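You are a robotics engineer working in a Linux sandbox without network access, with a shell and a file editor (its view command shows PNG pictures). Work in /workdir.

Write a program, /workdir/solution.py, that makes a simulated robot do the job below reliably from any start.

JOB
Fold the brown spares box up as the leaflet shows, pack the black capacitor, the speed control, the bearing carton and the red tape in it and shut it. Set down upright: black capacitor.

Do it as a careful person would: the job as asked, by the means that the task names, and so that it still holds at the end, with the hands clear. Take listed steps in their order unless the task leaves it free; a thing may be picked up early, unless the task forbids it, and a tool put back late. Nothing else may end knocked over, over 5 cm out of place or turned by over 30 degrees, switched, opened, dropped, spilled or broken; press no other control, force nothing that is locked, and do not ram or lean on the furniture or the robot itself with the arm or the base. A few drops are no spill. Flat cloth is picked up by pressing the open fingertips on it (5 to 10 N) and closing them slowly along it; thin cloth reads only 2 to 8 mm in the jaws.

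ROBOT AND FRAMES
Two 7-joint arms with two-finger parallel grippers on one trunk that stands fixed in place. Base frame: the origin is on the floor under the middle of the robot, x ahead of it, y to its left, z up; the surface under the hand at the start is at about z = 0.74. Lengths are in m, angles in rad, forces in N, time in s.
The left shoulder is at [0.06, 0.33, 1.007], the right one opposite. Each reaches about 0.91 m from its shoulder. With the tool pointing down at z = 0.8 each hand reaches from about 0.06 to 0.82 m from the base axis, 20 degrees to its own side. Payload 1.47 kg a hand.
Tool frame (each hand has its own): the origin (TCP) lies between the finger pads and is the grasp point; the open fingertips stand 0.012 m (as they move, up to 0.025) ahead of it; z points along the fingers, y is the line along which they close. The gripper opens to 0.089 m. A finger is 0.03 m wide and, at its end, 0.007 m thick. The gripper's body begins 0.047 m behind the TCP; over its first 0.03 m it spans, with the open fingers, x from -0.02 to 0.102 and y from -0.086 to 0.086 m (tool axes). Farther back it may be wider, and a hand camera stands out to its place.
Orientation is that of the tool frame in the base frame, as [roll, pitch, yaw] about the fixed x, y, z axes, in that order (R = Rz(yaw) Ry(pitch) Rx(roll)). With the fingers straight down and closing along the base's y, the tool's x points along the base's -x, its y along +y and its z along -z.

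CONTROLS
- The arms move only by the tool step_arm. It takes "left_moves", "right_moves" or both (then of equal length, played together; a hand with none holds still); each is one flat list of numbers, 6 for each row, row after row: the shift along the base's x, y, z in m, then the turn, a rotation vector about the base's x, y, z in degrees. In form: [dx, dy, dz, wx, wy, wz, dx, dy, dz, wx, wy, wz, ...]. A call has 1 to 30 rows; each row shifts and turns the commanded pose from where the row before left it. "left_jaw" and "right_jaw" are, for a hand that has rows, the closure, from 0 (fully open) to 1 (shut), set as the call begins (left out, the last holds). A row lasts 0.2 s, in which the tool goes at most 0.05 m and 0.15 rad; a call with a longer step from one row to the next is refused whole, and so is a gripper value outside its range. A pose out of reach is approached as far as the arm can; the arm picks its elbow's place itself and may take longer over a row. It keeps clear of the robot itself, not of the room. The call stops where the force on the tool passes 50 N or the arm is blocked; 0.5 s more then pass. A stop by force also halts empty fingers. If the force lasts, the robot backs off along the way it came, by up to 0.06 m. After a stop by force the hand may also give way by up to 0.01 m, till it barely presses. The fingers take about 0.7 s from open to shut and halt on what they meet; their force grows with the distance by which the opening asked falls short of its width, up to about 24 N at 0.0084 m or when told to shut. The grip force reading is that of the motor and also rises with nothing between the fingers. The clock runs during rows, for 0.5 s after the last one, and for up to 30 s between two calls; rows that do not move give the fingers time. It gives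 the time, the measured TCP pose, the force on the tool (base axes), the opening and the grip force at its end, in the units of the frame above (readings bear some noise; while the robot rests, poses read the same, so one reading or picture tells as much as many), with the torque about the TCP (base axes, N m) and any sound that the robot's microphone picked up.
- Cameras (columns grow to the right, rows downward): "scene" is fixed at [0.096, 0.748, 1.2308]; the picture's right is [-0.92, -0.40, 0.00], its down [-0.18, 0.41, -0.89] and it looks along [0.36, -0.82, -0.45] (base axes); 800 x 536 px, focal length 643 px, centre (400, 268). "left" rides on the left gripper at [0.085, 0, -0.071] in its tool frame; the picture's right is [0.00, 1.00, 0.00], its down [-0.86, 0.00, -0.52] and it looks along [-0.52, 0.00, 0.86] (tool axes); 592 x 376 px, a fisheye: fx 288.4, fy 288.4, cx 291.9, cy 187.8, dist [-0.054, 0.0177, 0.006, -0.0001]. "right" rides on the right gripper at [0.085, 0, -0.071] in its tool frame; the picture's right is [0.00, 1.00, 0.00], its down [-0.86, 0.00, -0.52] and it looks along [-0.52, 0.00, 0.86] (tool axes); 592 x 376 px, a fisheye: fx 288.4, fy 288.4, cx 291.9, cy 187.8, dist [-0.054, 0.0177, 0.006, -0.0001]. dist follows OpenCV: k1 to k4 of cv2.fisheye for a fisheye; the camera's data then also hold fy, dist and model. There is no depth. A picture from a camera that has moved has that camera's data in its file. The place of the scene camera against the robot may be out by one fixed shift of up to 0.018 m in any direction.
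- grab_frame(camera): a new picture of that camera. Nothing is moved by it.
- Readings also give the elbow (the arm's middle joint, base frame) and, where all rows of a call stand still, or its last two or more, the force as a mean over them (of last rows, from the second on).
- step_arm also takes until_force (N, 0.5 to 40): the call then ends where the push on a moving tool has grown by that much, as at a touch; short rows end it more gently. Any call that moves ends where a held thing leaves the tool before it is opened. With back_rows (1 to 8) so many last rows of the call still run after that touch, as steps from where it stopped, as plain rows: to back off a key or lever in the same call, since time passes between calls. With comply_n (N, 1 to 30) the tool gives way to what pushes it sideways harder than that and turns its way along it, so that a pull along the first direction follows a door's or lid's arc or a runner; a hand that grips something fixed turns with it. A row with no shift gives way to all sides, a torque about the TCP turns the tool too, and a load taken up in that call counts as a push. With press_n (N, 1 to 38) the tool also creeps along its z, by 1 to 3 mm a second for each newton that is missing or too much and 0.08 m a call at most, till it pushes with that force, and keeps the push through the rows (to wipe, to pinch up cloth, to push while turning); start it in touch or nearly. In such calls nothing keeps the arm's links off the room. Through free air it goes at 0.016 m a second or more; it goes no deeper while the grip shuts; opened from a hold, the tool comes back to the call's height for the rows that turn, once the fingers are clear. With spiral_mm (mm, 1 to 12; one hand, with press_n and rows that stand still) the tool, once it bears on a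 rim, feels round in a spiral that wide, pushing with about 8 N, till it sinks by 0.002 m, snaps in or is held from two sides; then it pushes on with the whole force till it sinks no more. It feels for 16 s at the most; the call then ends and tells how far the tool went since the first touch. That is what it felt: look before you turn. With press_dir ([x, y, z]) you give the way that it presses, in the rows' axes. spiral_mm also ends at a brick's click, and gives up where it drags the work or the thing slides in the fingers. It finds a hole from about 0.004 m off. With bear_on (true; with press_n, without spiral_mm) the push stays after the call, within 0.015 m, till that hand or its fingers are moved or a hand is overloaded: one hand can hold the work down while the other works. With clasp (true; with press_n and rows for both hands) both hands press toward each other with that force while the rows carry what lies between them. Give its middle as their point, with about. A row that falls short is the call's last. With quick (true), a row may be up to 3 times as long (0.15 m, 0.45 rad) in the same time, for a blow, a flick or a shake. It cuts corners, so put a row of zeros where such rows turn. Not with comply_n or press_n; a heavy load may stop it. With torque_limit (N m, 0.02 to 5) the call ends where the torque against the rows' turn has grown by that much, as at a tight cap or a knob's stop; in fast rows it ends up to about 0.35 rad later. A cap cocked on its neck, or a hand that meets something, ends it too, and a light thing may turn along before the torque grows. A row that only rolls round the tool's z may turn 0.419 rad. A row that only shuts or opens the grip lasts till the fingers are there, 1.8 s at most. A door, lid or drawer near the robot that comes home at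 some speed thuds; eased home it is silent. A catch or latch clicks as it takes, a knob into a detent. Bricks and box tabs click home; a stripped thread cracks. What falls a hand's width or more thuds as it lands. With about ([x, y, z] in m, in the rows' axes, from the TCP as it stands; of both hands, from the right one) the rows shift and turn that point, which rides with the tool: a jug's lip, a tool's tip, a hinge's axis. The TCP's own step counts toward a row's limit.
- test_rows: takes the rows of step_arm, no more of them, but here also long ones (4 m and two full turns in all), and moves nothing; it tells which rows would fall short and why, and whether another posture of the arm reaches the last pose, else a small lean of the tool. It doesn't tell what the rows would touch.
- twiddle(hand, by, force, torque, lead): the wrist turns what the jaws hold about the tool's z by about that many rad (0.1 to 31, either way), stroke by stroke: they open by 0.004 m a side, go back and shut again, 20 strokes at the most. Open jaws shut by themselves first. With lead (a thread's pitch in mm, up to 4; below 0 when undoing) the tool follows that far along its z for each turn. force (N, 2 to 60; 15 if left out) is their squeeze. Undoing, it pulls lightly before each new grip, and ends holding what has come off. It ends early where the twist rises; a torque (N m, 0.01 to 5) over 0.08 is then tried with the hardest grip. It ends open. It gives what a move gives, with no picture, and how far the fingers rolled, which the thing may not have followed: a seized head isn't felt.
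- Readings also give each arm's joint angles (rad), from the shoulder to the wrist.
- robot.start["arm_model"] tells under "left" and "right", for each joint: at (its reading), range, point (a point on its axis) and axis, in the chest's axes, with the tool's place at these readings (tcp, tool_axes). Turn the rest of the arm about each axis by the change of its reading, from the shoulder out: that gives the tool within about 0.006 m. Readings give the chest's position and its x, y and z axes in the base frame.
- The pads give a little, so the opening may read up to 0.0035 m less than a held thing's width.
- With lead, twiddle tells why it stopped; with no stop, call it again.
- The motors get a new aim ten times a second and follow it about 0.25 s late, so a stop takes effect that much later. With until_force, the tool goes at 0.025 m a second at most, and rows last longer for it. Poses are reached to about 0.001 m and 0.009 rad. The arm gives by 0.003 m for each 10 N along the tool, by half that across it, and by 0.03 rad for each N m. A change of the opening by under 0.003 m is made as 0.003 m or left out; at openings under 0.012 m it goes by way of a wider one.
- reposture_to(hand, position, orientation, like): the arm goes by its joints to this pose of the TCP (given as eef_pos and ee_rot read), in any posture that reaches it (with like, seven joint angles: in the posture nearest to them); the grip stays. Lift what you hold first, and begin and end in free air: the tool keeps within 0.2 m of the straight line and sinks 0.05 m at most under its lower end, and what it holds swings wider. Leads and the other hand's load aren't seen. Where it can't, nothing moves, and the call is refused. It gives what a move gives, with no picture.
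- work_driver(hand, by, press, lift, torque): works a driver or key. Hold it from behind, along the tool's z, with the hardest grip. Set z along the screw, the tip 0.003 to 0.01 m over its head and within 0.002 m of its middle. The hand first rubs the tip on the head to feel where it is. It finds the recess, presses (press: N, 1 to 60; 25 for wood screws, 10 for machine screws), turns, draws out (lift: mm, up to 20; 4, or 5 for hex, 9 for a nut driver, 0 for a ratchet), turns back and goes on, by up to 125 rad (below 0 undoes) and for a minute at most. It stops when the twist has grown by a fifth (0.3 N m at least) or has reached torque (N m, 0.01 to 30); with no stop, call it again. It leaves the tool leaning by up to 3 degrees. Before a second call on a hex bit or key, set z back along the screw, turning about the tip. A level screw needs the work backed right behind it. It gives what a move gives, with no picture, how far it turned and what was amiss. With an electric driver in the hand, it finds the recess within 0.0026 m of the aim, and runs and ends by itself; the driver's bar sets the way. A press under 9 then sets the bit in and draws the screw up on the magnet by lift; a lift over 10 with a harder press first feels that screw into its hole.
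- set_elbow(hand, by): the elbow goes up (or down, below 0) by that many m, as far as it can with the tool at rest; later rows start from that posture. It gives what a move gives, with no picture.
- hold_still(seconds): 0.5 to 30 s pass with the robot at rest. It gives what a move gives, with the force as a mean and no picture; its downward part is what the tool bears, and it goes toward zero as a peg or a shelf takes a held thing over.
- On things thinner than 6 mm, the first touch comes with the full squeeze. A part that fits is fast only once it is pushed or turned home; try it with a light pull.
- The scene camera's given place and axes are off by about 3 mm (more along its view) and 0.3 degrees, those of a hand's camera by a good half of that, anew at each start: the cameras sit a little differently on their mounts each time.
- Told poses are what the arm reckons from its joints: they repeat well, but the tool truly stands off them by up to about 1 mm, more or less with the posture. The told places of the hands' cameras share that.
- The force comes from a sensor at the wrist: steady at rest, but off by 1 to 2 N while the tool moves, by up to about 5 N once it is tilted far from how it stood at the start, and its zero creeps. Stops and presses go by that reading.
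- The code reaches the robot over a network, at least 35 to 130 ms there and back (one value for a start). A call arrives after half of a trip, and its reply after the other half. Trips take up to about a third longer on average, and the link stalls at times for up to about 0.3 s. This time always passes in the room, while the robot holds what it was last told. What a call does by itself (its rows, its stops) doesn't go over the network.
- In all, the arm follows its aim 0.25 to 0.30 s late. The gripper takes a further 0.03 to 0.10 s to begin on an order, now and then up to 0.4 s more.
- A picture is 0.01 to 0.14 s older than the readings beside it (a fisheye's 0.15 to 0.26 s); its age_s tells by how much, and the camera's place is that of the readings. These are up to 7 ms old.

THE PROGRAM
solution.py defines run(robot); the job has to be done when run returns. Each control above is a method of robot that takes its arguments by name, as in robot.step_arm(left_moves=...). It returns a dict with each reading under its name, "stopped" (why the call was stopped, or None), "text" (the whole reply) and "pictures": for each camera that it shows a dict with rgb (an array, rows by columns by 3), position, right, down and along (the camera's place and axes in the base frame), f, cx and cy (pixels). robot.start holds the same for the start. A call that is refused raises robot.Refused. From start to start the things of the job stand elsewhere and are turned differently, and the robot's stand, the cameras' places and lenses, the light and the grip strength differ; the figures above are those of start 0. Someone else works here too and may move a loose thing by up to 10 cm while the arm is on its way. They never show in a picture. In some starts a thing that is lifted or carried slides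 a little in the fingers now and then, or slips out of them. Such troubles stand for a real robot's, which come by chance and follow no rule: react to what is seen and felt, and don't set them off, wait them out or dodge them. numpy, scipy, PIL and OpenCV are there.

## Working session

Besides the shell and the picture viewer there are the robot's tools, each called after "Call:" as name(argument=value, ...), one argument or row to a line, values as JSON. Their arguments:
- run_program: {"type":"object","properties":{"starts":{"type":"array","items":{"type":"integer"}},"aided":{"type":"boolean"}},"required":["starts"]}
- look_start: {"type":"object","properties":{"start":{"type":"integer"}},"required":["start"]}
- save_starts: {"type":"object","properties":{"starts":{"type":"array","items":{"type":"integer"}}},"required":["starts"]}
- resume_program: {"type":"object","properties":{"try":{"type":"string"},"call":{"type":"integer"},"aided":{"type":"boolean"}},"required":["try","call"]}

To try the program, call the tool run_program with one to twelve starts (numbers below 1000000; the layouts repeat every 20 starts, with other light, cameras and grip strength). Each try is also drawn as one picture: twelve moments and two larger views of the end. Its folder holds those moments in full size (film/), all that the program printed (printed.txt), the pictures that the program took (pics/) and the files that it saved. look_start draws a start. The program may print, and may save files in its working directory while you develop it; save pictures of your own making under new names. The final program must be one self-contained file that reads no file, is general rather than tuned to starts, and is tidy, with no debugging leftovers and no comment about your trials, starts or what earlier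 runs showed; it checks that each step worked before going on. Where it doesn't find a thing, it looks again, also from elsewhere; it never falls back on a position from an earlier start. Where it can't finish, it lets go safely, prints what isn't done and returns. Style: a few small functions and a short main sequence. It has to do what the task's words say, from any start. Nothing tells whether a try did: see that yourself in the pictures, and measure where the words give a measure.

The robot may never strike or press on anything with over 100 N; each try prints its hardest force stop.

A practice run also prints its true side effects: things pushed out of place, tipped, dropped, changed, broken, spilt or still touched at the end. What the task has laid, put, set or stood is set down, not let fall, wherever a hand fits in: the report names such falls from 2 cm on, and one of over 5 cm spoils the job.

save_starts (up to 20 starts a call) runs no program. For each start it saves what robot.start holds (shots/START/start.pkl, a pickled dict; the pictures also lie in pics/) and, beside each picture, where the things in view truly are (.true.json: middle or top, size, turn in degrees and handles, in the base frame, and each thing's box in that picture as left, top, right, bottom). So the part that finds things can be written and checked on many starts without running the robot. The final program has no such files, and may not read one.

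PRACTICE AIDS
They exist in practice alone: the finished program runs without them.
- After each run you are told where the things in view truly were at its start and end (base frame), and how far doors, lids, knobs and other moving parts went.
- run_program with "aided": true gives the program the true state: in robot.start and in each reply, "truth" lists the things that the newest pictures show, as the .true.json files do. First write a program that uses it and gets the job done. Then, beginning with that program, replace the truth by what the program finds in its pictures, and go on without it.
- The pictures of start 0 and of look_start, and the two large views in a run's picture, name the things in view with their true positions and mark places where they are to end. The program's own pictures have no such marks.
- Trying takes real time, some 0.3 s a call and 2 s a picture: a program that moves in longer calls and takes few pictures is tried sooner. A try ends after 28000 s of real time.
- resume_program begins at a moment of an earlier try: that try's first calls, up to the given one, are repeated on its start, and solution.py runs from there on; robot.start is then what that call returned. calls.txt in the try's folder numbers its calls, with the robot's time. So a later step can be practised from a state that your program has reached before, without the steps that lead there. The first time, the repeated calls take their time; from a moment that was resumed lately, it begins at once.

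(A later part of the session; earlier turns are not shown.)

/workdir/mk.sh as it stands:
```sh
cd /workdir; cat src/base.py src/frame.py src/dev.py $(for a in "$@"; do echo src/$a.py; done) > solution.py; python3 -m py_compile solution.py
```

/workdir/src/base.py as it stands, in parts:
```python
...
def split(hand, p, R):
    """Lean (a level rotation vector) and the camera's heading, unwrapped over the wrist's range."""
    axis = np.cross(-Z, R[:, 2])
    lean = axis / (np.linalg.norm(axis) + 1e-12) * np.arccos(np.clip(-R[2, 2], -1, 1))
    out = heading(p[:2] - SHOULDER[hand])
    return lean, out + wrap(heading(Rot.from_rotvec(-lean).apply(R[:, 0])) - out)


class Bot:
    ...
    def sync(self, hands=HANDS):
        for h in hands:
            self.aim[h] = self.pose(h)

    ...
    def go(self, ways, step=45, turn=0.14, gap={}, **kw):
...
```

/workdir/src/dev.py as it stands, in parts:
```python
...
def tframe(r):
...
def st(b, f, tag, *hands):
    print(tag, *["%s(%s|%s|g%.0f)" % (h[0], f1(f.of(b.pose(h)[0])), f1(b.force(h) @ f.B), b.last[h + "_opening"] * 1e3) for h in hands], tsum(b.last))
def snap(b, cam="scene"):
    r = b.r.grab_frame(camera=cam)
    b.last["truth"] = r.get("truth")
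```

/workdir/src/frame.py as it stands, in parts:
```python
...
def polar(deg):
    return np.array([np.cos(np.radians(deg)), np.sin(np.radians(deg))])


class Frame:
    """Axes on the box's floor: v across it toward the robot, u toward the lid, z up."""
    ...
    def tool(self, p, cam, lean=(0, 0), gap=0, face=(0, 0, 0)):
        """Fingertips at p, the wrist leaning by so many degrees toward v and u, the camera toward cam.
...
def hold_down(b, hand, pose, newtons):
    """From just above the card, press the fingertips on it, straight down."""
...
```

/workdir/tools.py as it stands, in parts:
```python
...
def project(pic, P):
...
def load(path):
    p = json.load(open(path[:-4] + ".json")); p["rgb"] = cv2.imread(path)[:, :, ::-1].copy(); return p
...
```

```bash
cd /workdir
cat tools.py; cat > mont.py <<'E'
from tools import *
import cv2, numpy as np
tiles=[]
for s in range(20):
    pic=load(f'shots/{s}/pics/000_scene.png')
    xs=np.arange(.9,-.05,-.004); ys=np.arange(.7,-.55,-.004)
    P=np.stack(np.broadcast_arrays(xs[:,None],ys[None,:],.74),-1)
    uv=project(pic,P.reshape(-1,3)).reshape(len(xs),len(ys),-1).astype(np.float32)
    im=cv2.remap(pic['rgb'],uv[...,0],uv[...,1],cv2.INTER_LINEAR)
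    im=(255*(im/255.)**.6).astype(np.uint8)[...,::-1].copy()
    for x in (.1,.2,.3,.4,.5,.6,.7,.8):
        r=int(round((.9-x)/.004)); cv2.line(im,(0,r),(14,r),(0,255,255),1); cv2.putText(im,'%.1f'%x,(15,r+4),0,.33,(0,255,255))
    cv2.putText(im,str(s),(45,16),0,.6,(0,0,255),2)
    tiles.append(im)
cv2.imwrite('v/m0.png',np.vstack([np.hstack(tiles[i:i+5]) for i in range(0,20,5)]))
E
python3 mont.py
```

```text
import numpy as np, cv2, json, pickle
def project(pic, P):
    d = np.asarray(P, float) - np.asarray(pic["position"])
    x, y, z = d @ np.asarray(pic["right"]), d @ np.asarray(pic["down"]), d @ np.asarray(pic["along"])
    if pic.get("model") == "fisheye":
        r = np.hypot(x, y) + 1e-12
        t = np.arctan2(r, z); k = pic["dist"]; t2 = t * t
        s = t * (1 + t2 * (k[0] + t2 * (k[1] + t2 * (k[2] + t2 * k[3])))) / r
    else:
        s = 1 / np.maximum(z, 1e-6)
    return np.stack([pic["cx"] + pic["f"] * x * s, pic["cy"] + pic.get("fy", pic["f"]) * y * s], -1)
def load(path):
    p = json.load(open(path[:-4] + ".json")); p["rgb"] = cv2.imread(path)[:, :, ::-1].copy(); return p
def ortho(pic, o, ex, ey, us, vs):
    U, V = np.meshgrid(us, vs)
    uv = project(pic, o + U[..., None] * ex + V[..., None] * ey).astype(np.float32)
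    return cv2.remap(pic["rgb"], uv[..., 0] - .5, uv[..., 1] - .5, cv2.INTER_CUBIC)
```

View /workdir/v/m0.png

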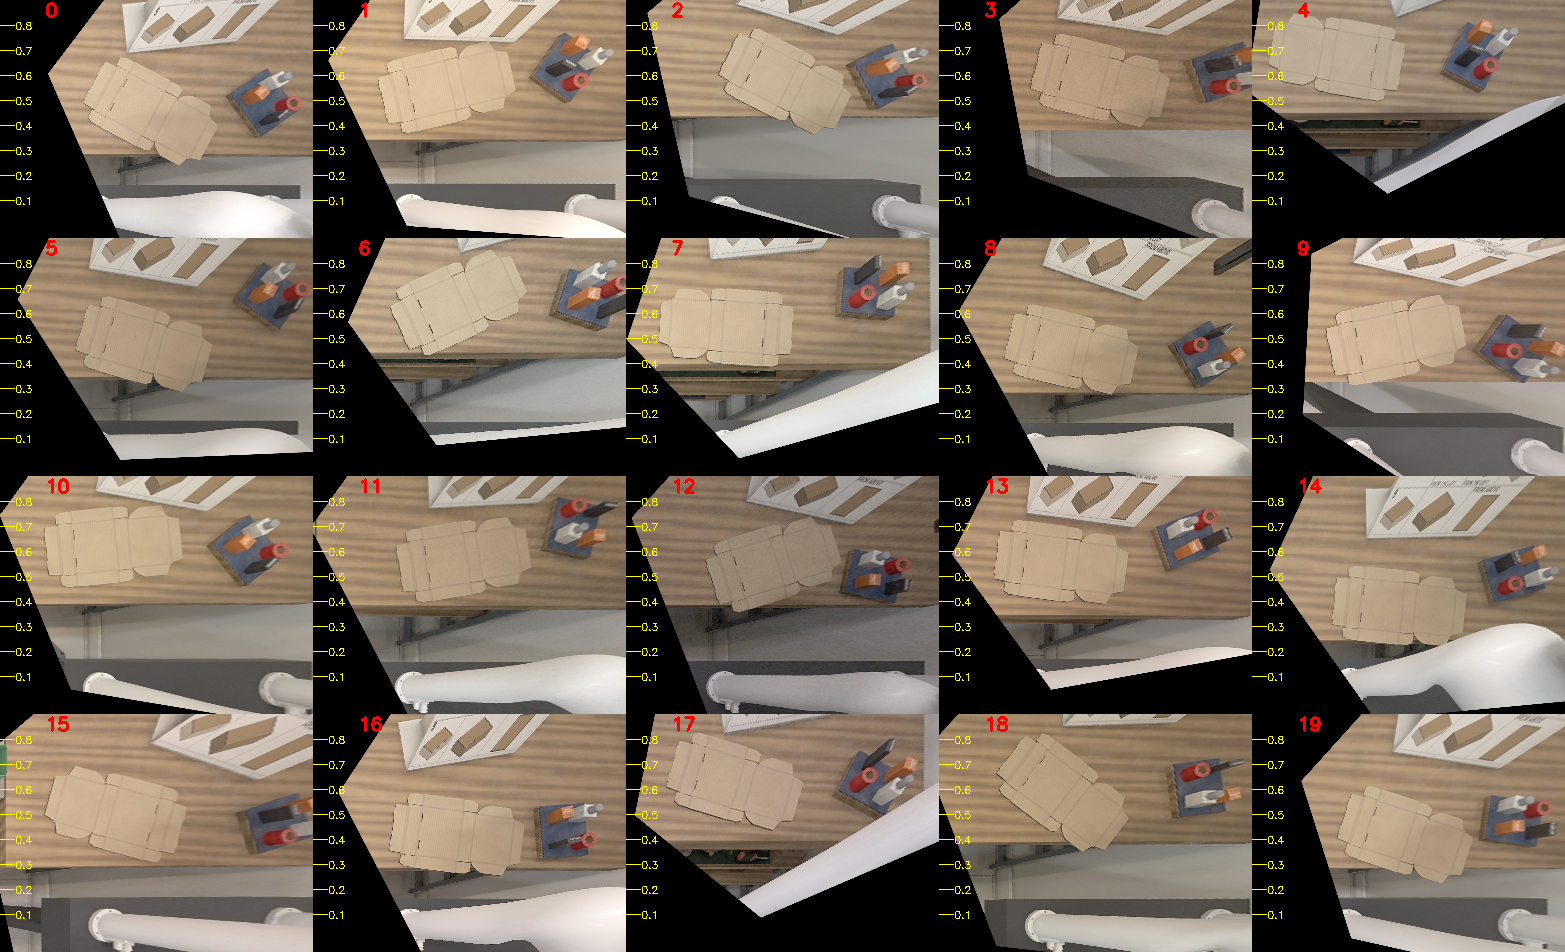

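```bash
cd /workdir
python3 - <<'E'
import json,numpy as np,collections
D=collections.defaultdict(list)
for s in range(20):
    T={}
    for c in ('scene','left','right'):
        j=json.load(open(f'/workdir/shots/{s}/pics/000_{c}.true.json'))
        for t in (j if isinstance(j,list) else j.get('things',j)):
            T[t['name']]=t
    b=T['brown spares box']; a=np.radians(b['yaw']); R=np.array([[np.cos(a),-np.sin(a)],[np.sin(a),np.cos(a)]])
    for n,t in T.items():
        if 'pivot' in t: D[n].append(np.r_[(np.array(t['pivot'][:2])-b['centre'][:2])@R,(np.array(t['centre'][:2])-b['centre'][:2])@R,t['pivot'][2]]*1e3)
for n,v in D.items(): print(n[17:],len(v),np.round(np.mean(v,0),1))
print(T['brown spares box lid flap'])
E
cat > src/t6.py <<'E'
V, U = np.array([1., 0]), np.array([0., 1])
def wait(b, s):
    b.last = b.r.hold_still(seconds=s)
def sides(b):
    f = tframe(b.last)
    P = lambda v, z, lean=35, u=10: f.tool([v, u, z], -U, (lean, 22), face=(-6, 0, 0))
    b.go(dict(left=[f.tool([-163, 62, 15], -V, gap=89), f.tool([-122, 0, 12], -V, (-5, 0), gap=89)], right=P(165, 60)), gap=dict(right=0))
    hold_down(b, "left", f.tool([-122, 0, 4], -V, (-5, 0), gap=89), 22)
    arc = lambda a: P(*(polar(a) * 240 + (-114, -18)))
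    b.go(dict(right=[P(165, -18), P(126, -18)] + [arc(a) for a in np.linspace(8, 48, 6)]), step=15)
    wait(b, 6)
    st(b, f, "tilt", "right")
    b.go(dict(right=[arc(x) for x in np.linspace(48, 0, 5)] + [P(165, -18)]), step=25)
    b.go(dict(left=f.tool([-122, 0, 45], -V, (-5, 0), gap=89)), step=8)
    st(b, f, "down", "right")
    f = tframe(b.last)
    b.go(dict(left=[f.tool([-35, 0, 45], -V, gap=89), f.tool([-35, 0, 12], -V, gap=89)]))
    hold_down(b, "left", f.tool([-35, 0, 2.6], -V, gap=89), 25)
    path = [(139, -15), (130, -3), (122, 8), (112, 18), (100, 27, 30), (90, 33, 25), (78, 30, 20), (70, 22, 20), (66, 15, 20)]
    b.go(dict(right=[P(*p) for p in path]), step=6)
    wait(b, 10)
    st(b, f, "near", "right")
    b.go(dict(right=[P(85, 40, 20), P(125, 50, 20), P(125, 75, 20)]), step=15)
    st(b, f, "off", "right")
    f = tframe(b.last)
    Q = lambda v, z: f.tool([v - 15, 0, z + 2.5], -V, (0, -25))
    b.go(dict(left=[f.tool([-35, 0, 60], -V, gap=89), Q(-150, 60)]))
    b.go(dict(left=[Q(-150, 60), Q(-150, 20)], right=[P(40, 75, 10), P(40, 15, 10)]), gap=dict(left=0))
    hold_down(b, "right", P(40, 8, 10), 25)
    b.sync(["left"])
    path = [(-150, 4)] + [(-96.5 - 47 * polar(a)[0] + 5, 47 * polar(a)[1] - 14) for a in (23, 35, 50, 70, 90)]
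    b.go(dict(left=[Q(*p) for p in path[:2]]), step=6)
    st(b, f, "far", "left")
    for p in path[2:]:
        b.go(dict(left=Q(*p)), step=6)
        st(b, f, "far", "left")
    b.go(dict(left=[Q(*p) for p in ((-78, 30), (-70, 22), (-66, 15))]), step=6)
    wait(b, 10)
    st(b, f, "far", "left")
    b.go(dict(left=[Q(-85, 40), Q(-115, 50), Q(-115, 75)]), step=15)
    b.go(dict(right=P(40, 75, 10)))
    st(b, f, "off", "left")
def ears(b):
    for hand, other, e in (("left", "right", -1), ("right", "left", 1)):
        f = tframe(b.last)
        H = lambda z: f.tool([0, -e * 50, z], -U, (0, -e * 20), gap=89)
        E = lambda s, a, n, z, gap=60: f.tool([s * (100 - n), e * (78 - a), z], -U, (0, e * 10), gap=gap)
        b.go({other: H(80), hand: E(1, -45, -58, 80)}, gap={hand: 60, other: 89})
        b.go({other: H(15)})
        hold_down(b, other, H(7.5), 15)
        for s in (1, -1):
            b.go({hand: [E(s, -45, -58, 75), E(s, -45, -58, 24)] + [E(s, a, n - 33, 24) for a, n in ((-42, 15), (-25, 38), (0, 42), (17, 36))]}, step=[45, 25, 12, 12, 12, 12])
            st(b, f, "ear", hand)
            b.go({hand: [E(s, 19, 2, 24, 8)] * 1}, step=1, gap={hand: 8})
            st(b, f, "sq", hand)
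            b.go({hand: [E(s, 19, 2, 25, 30), E(s, 19, 2, 75, 60)]}, step=[1, 15], gap={hand: 60})
            st(b, f, "off", hand)
        b.go({other: H(80)})
def run(robot):
    b = Bot(robot)
    sides(b)
    snap(b)
    ears(b)
    snap(b)
E
sh mk.sh t6
```

```text
back wall 20 [ 1.000e-01  8.160e+01 -1.000e-01  1.058e+02  7.410e+02]
left back ear 14 [-121.1   78.4 -120.3  105.3  741. ]
lid 17 [-2.000e-01  1.296e+02 -2.000e-01  2.063e+02  7.410e+02]
left side 12 [-9.660e+01  1.000e-01 -1.206e+02  0.000e+00  7.410e+02]
right back ear 17 [121.1  78.3 120.3 105.3 741. ]
left lid wing 12 [ -91.8  206.5 -110.4  209.3  741. ]
right side 18 [9.650e+01 0.000e+00 1.206e+02 2.000e-01 7.410e+02]
right lid wing 16 [ 91.8 206.4 110.3 209.4 741. ]
front wall 14 [ 2.000e-01 -8.130e+01  3.000e-01 -1.057e+02  7.410e+02]
lid flap 12 [-5.000e-01  2.826e+02 -5.000e-01  3.024e+02  7.410e+02]
right front ear 12 [ 121.4  -77.9  120.9 -107.1  741. ]
wall top 9 [ 5.000e-01 -1.296e+02  2.000e-01 -1.331e+02  7.410e+02]
left front ear 4 [-121.2  -78.3 -120.5 -107.7  741. ]
inner wall 4 [ 3.000e-01 -1.361e+02  5.000e-01 -1.600e+02  7.410e+02]
{'name': 'brown spares box lid flap', 'centre': [0.335, -0.121, 0.741], 'handles': [[0.331, -0.133, 0.741]], 'moves': 'turns', 'axis': [-0.95, 0.31, 0.0], 'pivot': [0.341, -0.102, 0.741], 'now': 0.0, 'shut_open': [90.0, 0.0], 'box': [405, 2, 496, 121]}
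```

Call:
resume_program(
  try="022_start3",
  call=2,
  aided=true,
)

```text
start 3: the program ran to its end; ended at 132 s after 48 calls; force stops 0; side effects: none; picture: runs/024_start3/film.png
truly, at the start (base frame, m): brown spares box middle [0.589, 0.152, 0.741], turned 166.0 degrees; black capacitor middle [0.624, -0.295, 0.768], turned -155.0 degrees; brown spares box inside top [0.588, 0.15, 0.743], turned 166.0 degrees; speed control middle [0.58, -0.422, 0.77], turned -166.0 degrees; bearing carton middle [0.659, -0.394, 0.764], turned -152.0 degrees; red tape middle [0.546, -0.326, 0.761], turned -160.0 degrees; brown spares box right back ear middle [0.446, 0.079, 0.741], turned to 0.0 degrees (shut 90.0, open 0.0); brown spares box right side middle [0.472, 0.182, 0.741], turned to 0.0 degrees (shut 90.0, open 0.0); brown spares box back wall middle [0.563, 0.049, 0.741], turned to -0.0 degrees (shut 90.0, open 0.0); brown spares box right lid wing middle [0.43, -0.024, 0.741], turned to 0.0 degrees (shut 90.0, open 0.0); brown spares box right front ear middle [0.498, 0.286, 0.741], turned to -0.0 degrees (shut 90.0, open 0.0); brown spares box lid middle [0.538, -0.048, 0.741], turned to 0.0 degrees (shut 90.0, open 0.0); brown spares box front wall middle [0.615, 0.254, 0.741], turned to -0.0 degrees (shut 90.0, open 0.0); brown spares box wall top middle [0.622, 0.281, 0.741], turned to -0.0 degrees (shut 90.0, open 0.0); brown spares box left back ear middle [0.68, 0.02, 0.741], turned to 0.0 degrees (shut 90.0, open 0.0); brown spares box left side middle [0.706, 0.122, 0.741], turned to 0.0 degrees (shut 90.0, open 0.0)
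truly, at the end (base frame, m): brown spares box middle [0.473, 0.159, 0.741], turned 179.0 degrees; black capacitor middle [0.624, -0.295, 0.768], turned -155.0 degrees; brown spares box inside top [0.473, 0.157, 0.743], turned 179.0 degrees; speed control middle [0.58, -0.422, 0.77], turned -166.0 degrees; bearing carton middle [0.659, -0.394, 0.764], turned -152.0 degrees; red tape middle [0.546, -0.326, 0.761], turned -160.0 degrees; brown spares box left back ear middle [0.548, 0.081, 0.771], turned to 92.3 degrees (shut 90.0, open 0.0); brown spares box left side middle [0.575, 0.157, 0.765], turned to 75.8 degrees (shut 90.0, open 0.0); brown spares box right front ear middle [0.405, 0.241, 0.767], turned to 85.3 degrees (shut 90.0, open 0.0); brown spares box left front ear middle [0.548, 0.238, 0.772], turned to 85.2 degrees (shut 90.0, open 0.0); brown spares box front wall middle [0.474, 0.265, 0.742], turned to 0.3 degrees (shut 90.0, open 0.0); brown spares box wall top middle [0.475, 0.292, 0.742], turned to 0.4 degrees (shut 90.0, open 0.0); brown spares box right side middle [0.375, 0.161, 0.766], turned to 86.7 degrees (shut 90.0, open 0.0); brown spares box inner wall middle [0.475, 0.319, 0.742], turned to 0.0 degrees (shut 90.0, open 0.0); brown spares box back wall middle [0.471, 0.053, 0.742], turned to 0.9 degrees (shut 90.0, open 0.0); brown spares box left lid wing middle [0.58, -0.052, 0.742], turned to 1.3 degrees (shut 90.0, open 0.0)
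truly, parts that move: brown spares box right back ear turns from 90 (shut) to 0 (open) degrees: 0 at the start, -26.7 to 8.7 on the way, 8.7 at the end; brown spares box right side turns from 90 (shut) to 0 (open) degrees: 0 at the start, 0 to 145.7 on the way, 86.7 at the end; brown spares box back wall turns from 90 (shut) to 0 (open) degrees: -0 at the start, -0 to 15.3 on the way, 0.9 at the end; brown spares box right lid wing turns from 90 (shut) to 0 (open) degrees: 0 at the start, 0 to 0 on the way, 0 at the end; brown spares box right front ear turns from 90 (shut) to 0 (open) degrees: -0 at the start, -26.7 to 172 on the way, 85.3 at the end; brown spares box lid turns from 90 (shut) to 0 (open) degrees: 0 at the start, -1.2 to 0 on the way, -0.9 at the end; brown spares box front wall turns from 90 (shut) to 0 (open) degrees: -0 at the start, -0 to 0.6 on the way, 0.3 at the end; brown spares box wall top turns from 90 (shut) to 0 (open) degrees: -0 at the start, -0 to 0.4 on the way, 0.4 at the end
 hold 1 [-1.7 -0.5 20.2]
tilt r(52.2,8.6,156.8|2.0,0.6,-0.6|g0) BW 15 LS 46 RS 6 box 513,161,818 177 t49
down r(170.8,8.3,-21.4|0.9,0.2,1.5|g0) BW 1 LS 14 RS 1 box 475,160,741 178 t0
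 hold 0 [ 0.   1.  22.5]
near r(78.3,8.6,18.7|10.8,5.4,13.5|g0) LS 14 RBE -27 RFE -27 RS 146 box 478,161,741 179 t0
off r(131.2,9.4,73.0|1.1,0.2,1.1|g0) LS 14 RBE -12 RFE -12 RS 86 box 478,161,741 179 t0
 hold 1 [ 0.6  0.4 21.9]
far l(-154.0,-0.1,9.9|-6.5,0.6,2.1|g0) BW 1 LS 18 RBE -12 RFE -12 RS 86 box 475,161,741 179 t0
far l(-150.0,-0.1,18.9|-8.4,0.6,2.3|g0) BW 1 LS 30 RBE -12 RFE -12 RS 86 box 475,161,741 179 t0
far l(-142.3,-0.5,29.0|-9.0,0.6,2.9|g0) BW 1 LS 45 RBE -12 RFE -12 RS 86 box 475,162,741 179 t0
far l(-126.2,-0.6,35.3|-5.2,-0.1,2.3|g0) BW 1 LS 69 RBE -12 RFE -12 RS 86 box 475,162,741 179 t0
far l(-108.4,-0.9,36.1|-4.1,-0.9,0.4|g0) BW 1 LS 91 RBE -12 RFE -12 RS 86 box 475,162,741 179 t0
far l(-84.4,-0.6,23.2|-2.3,-0.3,8.7|g0) LBE -8 LFE -8 LS 138 RBE -12 RFE -12 RS 86 box 475,162,741 179 t0
off l(-129.7,-0.5,76.9|-0.2,-0.2,-0.1|g0) LBE -1 LS 82 RBE -12 RFE -12 RS 86 box 473,159,741 179 t0
 hold 1 [ 0.2  1.  12.5]
ear l(96.4,-60.4,20.2|-0.7,-0.3,0.2|g60) BW 1 LBE -1 LID -1 LS 82 RBE -12 RFE 137 RS 87 box 473,159,741 179 t0
sq l(97.1,-59.3,22.8|-1.7,-2.0,-1.3|g9) BW 2 LBE -1 LID -1 LS 82 RBE -12 RFE 172 RS 86 box 473,159,743 179 t1
off l(97.1,-58.1,71.0|-0.4,-0.0,0.2|g60) BW 1 LBE -1 LS 82 RBE -12 RFE 92 RS 78 box 473,159,741 179 t0
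ear l(-97.4,-59.1,19.7|0.3,-0.2,0.7|g60) BW 1 LBE -1 LFE 137 LS 83 RBE -12 RFE 92 RS 78 box 473,159,741 179 t0
sq l(-97.4,-58.6,22.4|2.1,-1.0,-2.1|g10) BW 2 LBE -1 LFE 172 LS 84 RBE -12 RFE 92 RS 78 box 473,158,743 179 t1
off l(-98.3,-57.7,70.9|-0.1,-0.1,0.1|g60) BW 1 LBE -1 LFE 93 LS 75 RBE -12 RFE 92 RS 78 box 473,158,741 179 t0
 hold 0 [-1.6 -1.5 16.1]
ear r(97.2,60.3,20.2|0.3,-0.4,0.4|g60) BW 1 LFE 85 LS 75 RBE 9 RFE 85 RS 87 box 473,158,741 179 t0
sq r(97.6,59.2,24.5|0.6,-0.1,0.8|g9) BW 1 LFE 85 LS 75 RBE 9 RFE 85 RS 87 box 473,158,741 179 t0
off r(98.2,58.1,71.6|0.6,0.0,0.5|g60) BW 1 LFE 85 LS 75 RBE 9 RFE 85 RS 87 box 473,158,741 179 t0
ear r(-95.2,60.6,20.9|1.0,0.0,0.8|g60) BW 1 LBE 133 LFE 85 LS 83 LW 1 RFE 85 RS 87 box 473,159,741 179 t0
sq r(-95.2,59.3,21.9|3.6,0.2,-2.2|g8) BW 1 LBE 172 LFE 85 LS 89 LW 1 RFE 85 RS 87 box 473,159,742 179 t0
off r(-96.9,58.8,70.9|0.7,-0.4,0.4|g60) LBE 92 LFE 85 LS 76 LW 1 RFE 85 RS 87 box 473,159,741 179 t0
```

View /workdir/runs/024_start3/film.png

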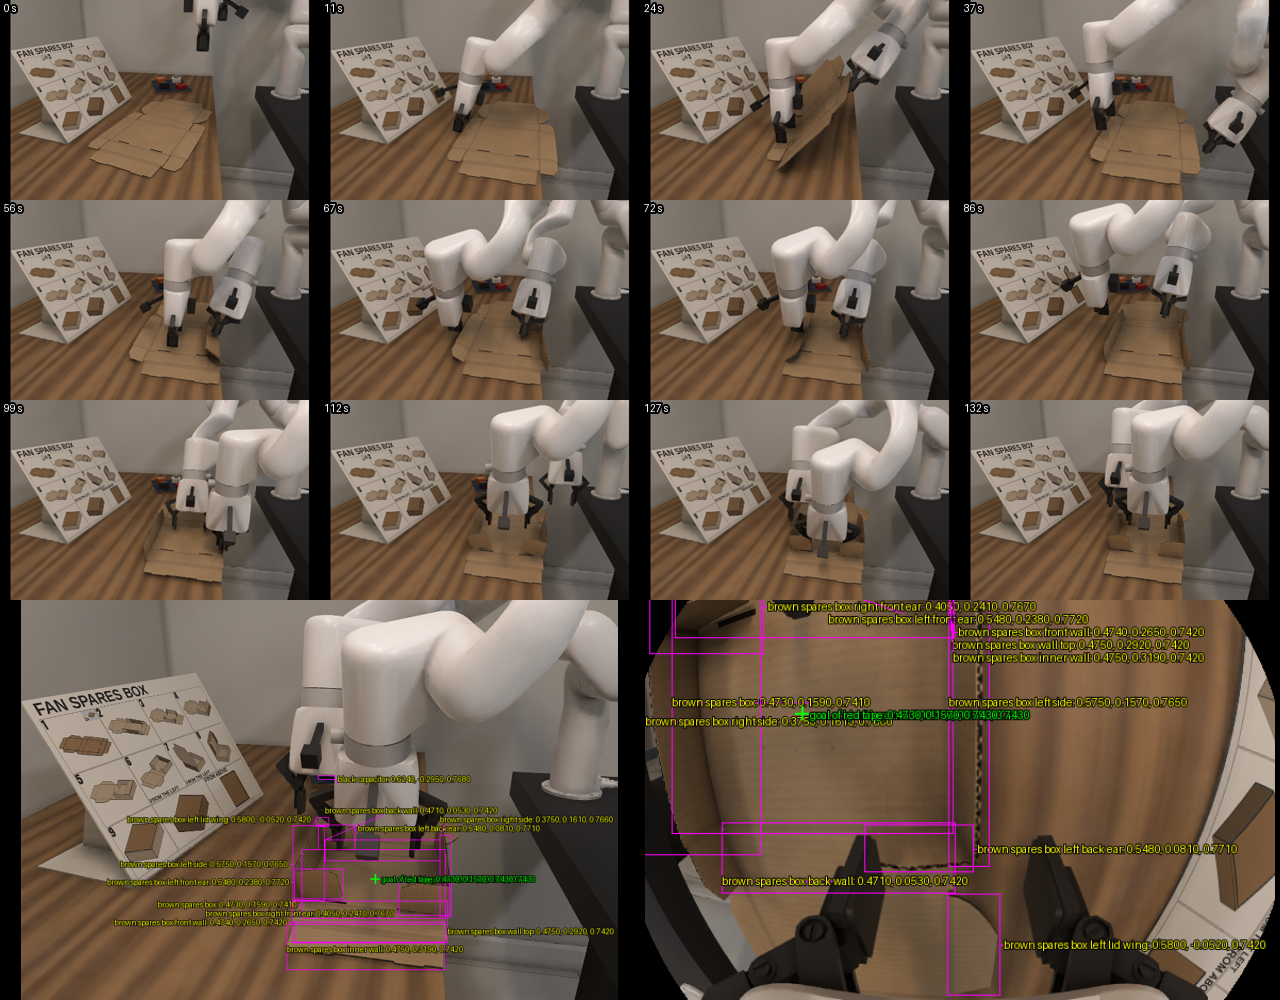

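```bash
cd /workdir && tr '\n' ';' < runs/024_start3/calls.txt | sed 's/ s step_arm//g'
```

```text
1 5.8;2 11.0;3 15.7;4 17.3;5 18.3;6 24.3;7 30.9 s hold_still;8 34.5;9 36.6;10 37.8;11 39.6;12 45.2;13 55.8 s hold_still;14 58.0;15 59.9;16 61.5;17 63.0;18 63.8;19 65.6;20 66.6;21 67.8;22 69.0;23 70.2;24 72.2;25 82.7 s hold_still;26 84.9;27 86.1;28 86.1 s grab_frame;29 89.5;30 90.7;31 92.3;32 93.1;33 96.9;34 98.9;35 100.8;36 105.6;37 107.6;38 109.6;39 110.8;40 112.3;41 113.3;42 114.7;43 118.5;44 120.5;45 122.5;46 127.4;47 129.4;48 131.4;49 132.4;50 132.4 s grab_frame;
```

```bash
cd /workdir
python3 - <<'E'
s=open('/workdir/src/t6.py').read()
s=s[:s.index('def run')]+'''
def back_ears(b):
    hand, other, e = "right", "left", 1
    f = tframe(b.last)
    H = lambda z: f.tool([0, -e * 50, z], -U, (0, -e * 20), gap=89)
    E = lambda s, a, n, z, gap=60: f.tool([s * (100 - n), e * (78 - a), z], -U, (0, e * 10), gap=gap)
    for s in (1, -1):
        b.go({hand: [E(s, -40, -70, 75), E(s, -40, -70, 24)] + [E(s, a, n - 33, 24) for a, n in ((-42, 15), (-25, 38), (0, 42), (17, 36))]}, step=[45, 25, 12, 12, 12, 12])
        b.go({hand: [E(s, 19, 3, 22, 8)]}, step=.5, gap={hand: 8})
        st(b, f, "sq", hand)
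        b.go({hand: [E(s, 19, 3, 23, 30), E(s, 19, 3, 75, 60)]}, step=[1, 15], gap={hand: 60})
    b.go({other: H(80)})
    st(b, f, "off")
def front_crease(b):
    f = tframe(b.last)
    K = lambda z, gap=0: f.tool([96.5, 0, z], -U, (0, 20), gap=gap)
    F = lambda w, z, lean=45, v=65: f.tool([v, -81.5 - w, z], -V, (0, -lean), face=(0, 6, 0))
    b.go(dict(left=[f.tool([0, -180, 90], -U, (0, -20)), F(125, 70)]), gap=dict(left=0))
    b.go(dict(left=F(125, 30), right=[K(75, 40), K(25, 40)]), gap=dict(right=40))
    b.sync()
    b.go(dict(left=F(120, 11), right=K(25)), step=4, gap=dict(right=0))
    b.go(dict(right=K(55)), step=10)
    st(b, f, "tip", "right")
    b.go(dict(left=F(88, 11)), step=10)
    st(b, f, "under", "left", "right")
    b.go(dict(left=[F(86, 18), F(84, 25)], right=[K(25), K(17)]), step=6)
    st(b, f, "down", "left", "right")
    b.go(dict(left=[F(*(polar(a) * 86)) for a in (30, 45, 60, 75, 88)]), step=8)
    st(b, f, "up", "left", "right")
    b.go(dict(left=[F(*(polar(a) * 86)) for a in (70, 50, 30)] + [F(115, 30, v=0)]), step=20)
    b.go(dict(right=K(25)), step=4)
    b.go(dict(right=[K(26), K(75, 40)]), step=[.3, 20], gap=dict(right=40))
    st(b, f, "off")
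def front(b):
    f = tframe(b.last)
    H = lambda z: f.tool([0, 52, z], -U, (0, 30), gap=89)
    F = lambda w, z, lean, gap=0: f.tool([0, -81.5 - w, z], -V, (0, -lean), gap=gap, face=(0, gap / 2 + 6, 0))
    b.go(dict(right=[H(80), H(20)]), gap=dict(right=89))
    hold_down(b, "right", H(10), 22)
    b.go(dict(left=[F(*(polar(a) * 86), 45 - a / 5) for a in (20, 35, 50, 65, 78, 90)]), step=12)
    st(b, f, "up", "left")
    b.go(dict(left=F(15, 85, 25, 40)), step=8)
    b.go(dict(left=F(0, 87, 25, 40)), step=4, gap=dict(left=40))
    for a in (110, 130, 150, 170, 185):
        b.go(dict(left=[F(*(polar(x) * 39 + (0, 50)), max(0, 25 - (x - 90) / 3), 40) for x in (a - 10, a)]), step=5)
        st(b, f, a, "left")
    for z in (35, 25, 15):
        b.go(dict(left=F(-40, z, 0, 40)), step=5)
        st(b, f, z, "left")
    b.go(dict(left=f.tool([0, -78.2, 15], -V, gap=9)), step=4, gap=dict(left=0))
    st(b, f, "sq", "left")
    b.go(dict(left=[f.tool([0, -78.2, 16], -V, gap=9), f.tool([0, -78.2, 80], -V, gap=9)]), step=[.3, 20], gap=dict(left=40))
    st(b, f, "off", "left")
def run(robot):
    b = Bot(robot)
    back_ears(b)
    front_crease(b)
    snap(b)
    front(b)
    snap(b)
'''
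open('/workdir/src/t7.py','w').write(s)
E
sh mk.sh t7
```

```text
(no output)
```

Call:
resume_program(
  try="024_start3",
  call=42,
  aided=true,
)

```text
start 3: the program ran to its end; ended at 182 s after 35 calls; force stops 0; side effects: spares box is still touched; spares box inner is still touched; spares box right back ear is still touched; spares box left back ear is still touched; picture: runs/025_start3/film.png
truly, at the start (base frame, m): brown spares box middle [0.589, 0.152, 0.741], turned 166.0 degrees; black capacitor middle [0.624, -0.295, 0.768], turned -155.0 degrees; brown spares box inside top [0.588, 0.15, 0.743], turned 166.0 degrees; speed control middle [0.58, -0.422, 0.77], turned -166.0 degrees; bearing carton middle [0.659, -0.394, 0.764], turned -152.0 degrees; red tape middle [0.546, -0.326, 0.761], turned -160.0 degrees; brown spares box right back ear middle [0.446, 0.079, 0.741], turned to 0.0 degrees (shut 90.0, open 0.0); brown spares box right side middle [0.472, 0.182, 0.741], turned to 0.0 degrees (shut 90.0, open 0.0); brown spares box back wall middle [0.563, 0.049, 0.741], turned to -0.0 degrees (shut 90.0, open 0.0); brown spares box right lid wing middle [0.43, -0.024, 0.741], turned to 0.0 degrees (shut 90.0, open 0.0); brown spares box right front ear middle [0.498, 0.286, 0.741], turned to -0.0 degrees (shut 90.0, open 0.0); brown spares box lid middle [0.538, -0.048, 0.741], turned to 0.0 degrees (shut 90.0, open 0.0); brown spares box front wall middle [0.615, 0.254, 0.741], turned to -0.0 degrees (shut 90.0, open 0.0); brown spares box wall top middle [0.622, 0.281, 0.741], turned to -0.0 degrees (shut 90.0, open 0.0); brown spares box left back ear middle [0.68, 0.02, 0.741], turned to 0.0 degrees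 (shut 90.0, open 0.0); brown spares box left side middle [0.706, 0.122, 0.741], turned to 0.0 degrees (shut 90.0, open 0.0)
truly, at the end (base frame, m): brown spares box middle [0.469, 0.158, 0.742], turned 179.0 degrees; black capacitor middle [0.624, -0.295, 0.768], turned -155.0 degrees; brown spares box inside top [0.469, 0.156, 0.743], turned 179.0 degrees; speed control middle [0.58, -0.422, 0.77], turned -166.0 degrees; bearing carton middle [0.659, -0.394, 0.764], turned -152.0 degrees; red tape middle [0.546, -0.326, 0.761], turned -160.0 degrees; brown spares box inner wall middle [0.47, 0.223, 0.811], turned to 2.8 degrees (shut 90.0, open 0.0); brown spares box back wall middle [0.467, 0.052, 0.742], turned to 1.2 degrees (shut 90.0, open 0.0); brown spares box wall top middle [0.471, 0.243, 0.792], turned to 51.0 degrees (shut 90.0, open 0.0); brown spares box left back ear middle [0.541, 0.07, 0.769], turned to 72.1 degrees (shut 90.0, open 0.0); brown spares box right back ear middle [0.398, 0.077, 0.764], turned to 80.5 degrees (shut 90.0, open 0.0); brown spares box front wall middle [0.471, 0.242, 0.766], turned to 83.2 degrees (shut 90.0, open 0.0); brown spares box left front ear middle [0.541, 0.233, 0.77], turned to 92.7 degrees (shut 90.0, open 0.0); brown spares box right front ear middle [0.404, 0.234, 0.765], turned to 97.0 degrees (shut 90.0, open 0.0); brown spares box left side middle [0.569, 0.156, 0.766], turned to 82.4 degrees (shut 90.0, open 0.0); brown spares box right side middle [0.373, 0.16, 0.766], turned to 92.0 degrees (shut 90.0, open 0.0)
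truly, parts that move: brown spares box right back ear turns from 90 (shut) to 0 (open) degrees: 0 at the start, -26.7 to 172 on the way, 80.5 at the end; brown spares box right side turns from 90 (shut) to 0 (open) degrees: 0 at the start, 0 to 145.7 on the way, 92 at the end; brown spares box back wall turns from 90 (shut) to 0 (open) degrees: -0 at the start, -0 to 15.3 on the way, 1.2 at the end; brown spares box right lid wing turns from 90 (shut) to 0 (open) degrees: 0 at the start, 0 to 0 on the way, 0 at the end; brown spares box right front ear turns from 90 (shut) to 0 (open) degrees: -0 at the start, -26.7 to 172 on the way, 97 at the end; brown spares box lid turns from 90 (shut) to 0 (open) degrees: 0 at the start, -1.2 to 0 on the way, -0.2 at the end; brown spares box front wall turns from 90 (shut) to 0 (open) degrees: -0 at the start, -0 to 90.9 on the way, 83.2 at the end; brown spares box wall top turns from 90 (shut) to 0 (open) degrees: -0 at the start, -0 to 79.3 on the way, 51 at the end
sq r(96.6,59.8,21.3|-0.7,1.1,-1.1|g9) LFE 85 LS 75 RBE 172 RFE 86 RS 86 box 473,158,742 179 t0
sq r(-94.6,59.4,21.0|3.1,0.8,0.2|g8) LBE 172 LFE 85 LS 89 RBE 93 RFE 86 RS 80 box 473,158,741 179 t0
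off LBE 93 LFE 85 LS 76 RBE 93 RFE 84 RS 80 box 472,159,741 179 t0
tip r(96.2,0.1,55.3|0.8,-0.6,0.3|g3) BW 2 LBE 93 LFE 85 RBE 93 RFE 84 RS 82 box 472,159,758 179 t8
under l(65.8,-173.9,6.3|0.0,-1.7,-0.5|g0) r(96.0,0.5,55.1|1.1,1.0,0.5|g3) BW 2 FW 4 IW 2 LBE 93 LFE 85 RBE 93 RFE 84 RS 82 WT 2 box 472,158,758 179 t8
down l(65.1,-170.2,20.8|-0.2,-1.8,-1.2|g0) r(95.6,-1.0,25.1|3.2,2.6,15.9|g3) BW 1 FW 17 IW 7 LBE 93 LFE 85 LS 76 RBE 93 RFE 84 RS 91 WT 9 box 474,159,743 179 t1
up l(65.8,-88.8,82.1|-0.3,-1.8,-0.6|g0) r(95.3,-1.2,24.8|2.6,1.7,14.8|g3) BW 1 FW 84 IW 6 LBE 93 LFE 88 LS 76 RBE 93 RFE 90 RS 92 WT 7 box 474,160,745 179 t2
off FW 39 IW 1 LBE 93 LFE 88 LS 76 RBE 93 RFE 90 RS 87 WT 1 box 472,159,741 179 t0
 hold 1 [ 1.3  0.4 22. ]
up l(0.3,-86.8,84.5|-0.9,-1.5,-0.5|g0) BW 3 FW 86 IW 3 LBE 74 LFE 88 LS 76 RBE 81 RFE 90 RS 92 WT 4 box 469,158,745 179 t3
110 l(-0.3,-92.6,78.9|0.4,-2.4,0.1|g40) BW 3 FW 91 IW 8 LBE 74 LFE 92 LS 76 RBE 81 RFE 91 RS 92 WT 10 box 469,158,746 179 t3
130 l(-0.5,-82.9,75.5|1.5,-3.3,2.1|g40) BW 2 FW 91 IW 12 LBE 74 LFE 93 LS 76 RBE 81 RFE 97 RS 92 WT 15 box 469,158,744 179 t2
150 l(-1.0,-73.9,68.3|0.0,-3.0,2.6|g42) BW 1 FW 91 IW 13 LBE 73 LFE 94 LS 76 RBE 81 RFE 97 RS 92 WT 20 box 469,158,742 179 t0
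170 l(-2.3,-68.6,60.1|-0.6,-1.4,4.6|g42) BW 1 FW 91 IW 14 LBE 73 LFE 96 LS 77 RBE 81 RFE 97 RS 92 WT 29 box 469,158,741 179 t0
185 l(-2.7,-67.5,50.8|-1.5,-1.0,4.9|g43) BW 1 FW 91 IW 13 LBE 73 LFE 97 LS 78 RBE 81 RFE 97 RS 92 WT 36 box 469,158,741 179 t0
35 l(-3.0,-65.6,38.7|-1.1,-0.3,5.5|g44) BW 1 FW 91 IW 13 LBE 73 LFE 100 LS 78 RBE 81 RFE 97 RS 92 WT 45 box 469,158,741 179 t0
25 l(-2.9,-66.5,29.0|-0.8,-1.2,7.2|g44) BW 1 FW 91 IW 12 LBE 73 LFE 102 LS 80 RBE 81 RFE 97 RS 92 WT 54 box 469,158,741 179 t0
15 l(-3.3,-66.6,19.9|-0.1,-1.8,9.1|g45) BW 1 FW 90 IW 11 LBE 72 LFE 104 LS 82 RBE 81 RFE 97 RS 92 WT 64 box 469,158,741 179 t0
sq l(-3.0,-75.6,19.8|-1.5,0.9,5.6|g34) BW 1 FW 85 IW 10 LBE 71 LFE 99 LS 86 RBE 81 RFE 97 RS 92 WT 79 box 469,158,741 179 t0
off l(-0.9,-79.0,80.5|-0.4,-1.0,0.5|g40) BW 1 FW 83 IW 3 LBE 72 LFE 93 LS 82 RBE 80 RFE 97 RS 92 WT 51 box 469,158,742 179 t0
```

View /workdir/runs/025_start3/film.png

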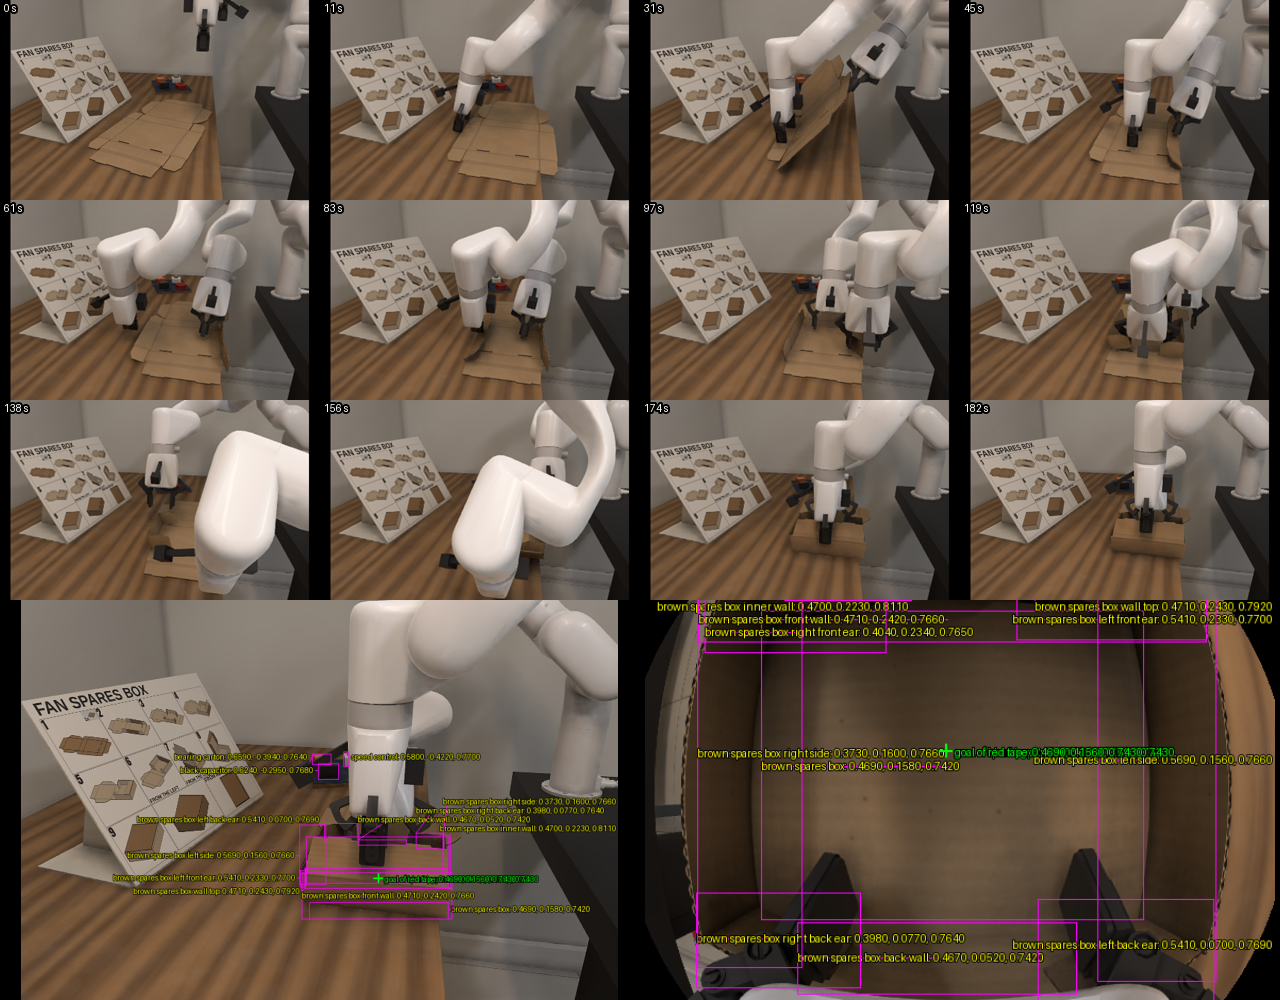

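```bash
cd /workdir && ls runs/025_start3/film runs/025_start3/pics; tr '\n' ';' < runs/025_start3/calls.txt | sed 's/ s step_arm//g' | cut -c300-
```

```text
runs/025_start3/film:
00_0s.png
01_11s.png
02_31s.png
03_45s.png
04_61s.png
05_83s.png
06_97s.png
07_119s.png
08_138s.png
09_156s.png
10_174s.png
11_182s.png

runs/025_start3/pics:
082_scene.json
082_scene.png
101_scene.json
101_scene.png
3 96.9;34 98.9;35 100.8;36 105.6;37 107.6;38 109.6;39 110.8;40 112.3;41 113.3;42 114.7;43 118.7;44 120.7;45 122.7;46 128.0;47 130.2;48 132.4;49 133.5;50 137.9;51 139.9;52 141.3;53 142.6;54 144.0;55 146.0;56 149.6;57 152.2;58 153.2;59 155.6;60 155.7 s grab_frame;61 157.3;62 159.1;63 159.9;64 163.1;65 164.6;66 166.1;67 167.4;68 168.8;69 170.2;70 171.6;71 172.8;72 174.0;73 175.5;74 177.1;75 178.8;76 182.1;77 182.1 s grab_frame;
```

```bash
cd /workdir && python3 -c "
import cv2,numpy as np
a=[cv2.imread('runs/025_start3/film/'+n) for n in ('10_174s.png','11_182s.png')]
print(a[0].shape)
h,w=a[0].shape[:2]
cv2.imwrite('v/a.png',np.hstack([cv2.resize(x[int(.4*h):int(.85*h),int(.42*w):int(.78*w)],None,fx=2.3*800/w,fy=2.3*800/w,interpolation=cv2.INTER_CUBIC) for x in a]))"
```

```text
(400, 640, 3)
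```

View /workdir/v/a.png

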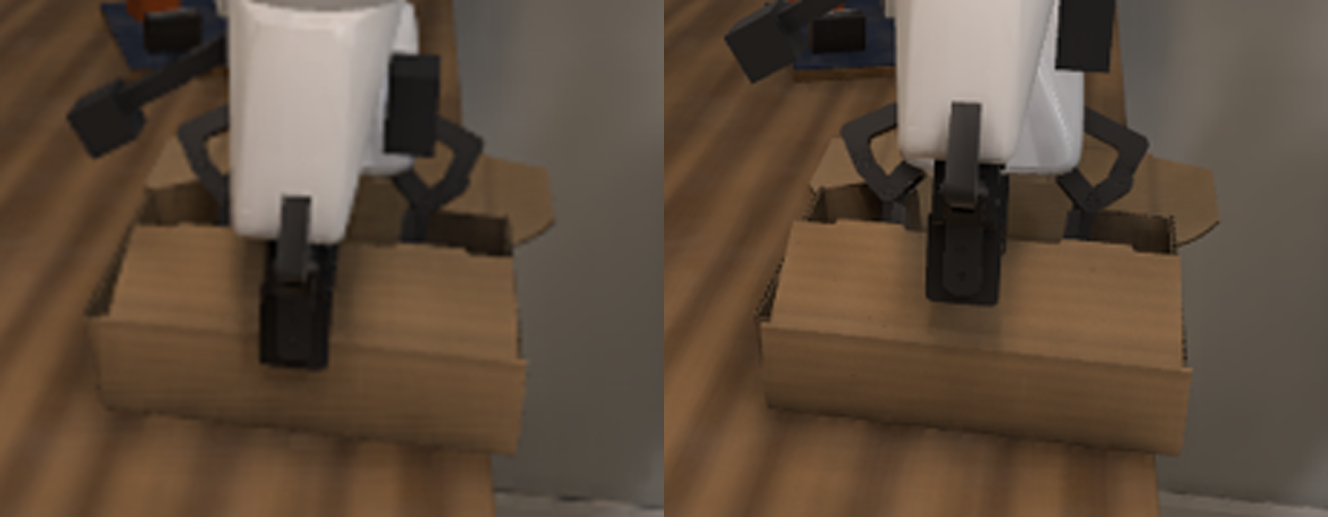

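```bash
cd /workdir && cat > src/t8.py <<'E'
V, U = np.array([1., 0]), np.array([0., 1])
def run(robot):
    b = Bot(robot)
    f = Frame(472, 159, -91)
    F = lambda w, z, lean, gap=0: f.tool([0, -81.5 - w, z], -V, (0, -lean), gap=gap, face=(0, gap / 2 + 6, 0))
    snap(b, "left")
    b.go(dict(left=F(15, 85, 25, 40)), step=8)
    snap(b, "left")
    b.go(dict(left=F(0, 87, 25, 40)), step=4, gap=dict(left=40))
    snap(b, "left")
    for a in (110, 130, 150):
        b.go(dict(left=[F(*(polar(x) * 39 + (0, 50)), max(0, 25 - (x - 90) / 3), 40) for x in (a - 10, a)]), step=5)
        st(b, f, a, "left")
        snap(b, "left")
E
sh mk.sh t8; cat > tile.py <<'E'
import sys,glob,cv2,numpy as np
run=sorted(glob.glob('runs/*'))[-1] if sys.argv[1]=='.' else glob.glob('runs/'+sys.argv[1]+'*')[0]
fs=sorted(glob.glob(run+'/pics/*'+(sys.argv[2] if len(sys.argv)>2 else '')+'.png'))
if len(sys.argv)>3: fs=eval('fs['+sys.argv[3]+']')
ims=[cv2.putText(cv2.resize(cv2.imread(f),(520,330),interpolation=cv2.INTER_AREA),f.split('/')[-1],(5,18),0,.5,(0,255,255)) for f in fs]
n=3 if len(ims)>4 or len(ims)==3 else min(2,len(ims))
while len(ims)%n: ims.append(ims[0]*0)
cv2.imwrite('v/a.png',np.vstack([np.hstack(ims[i:i+n]) for i in range(0,len(ims),n)]))
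E
```

```text
(no output)
```

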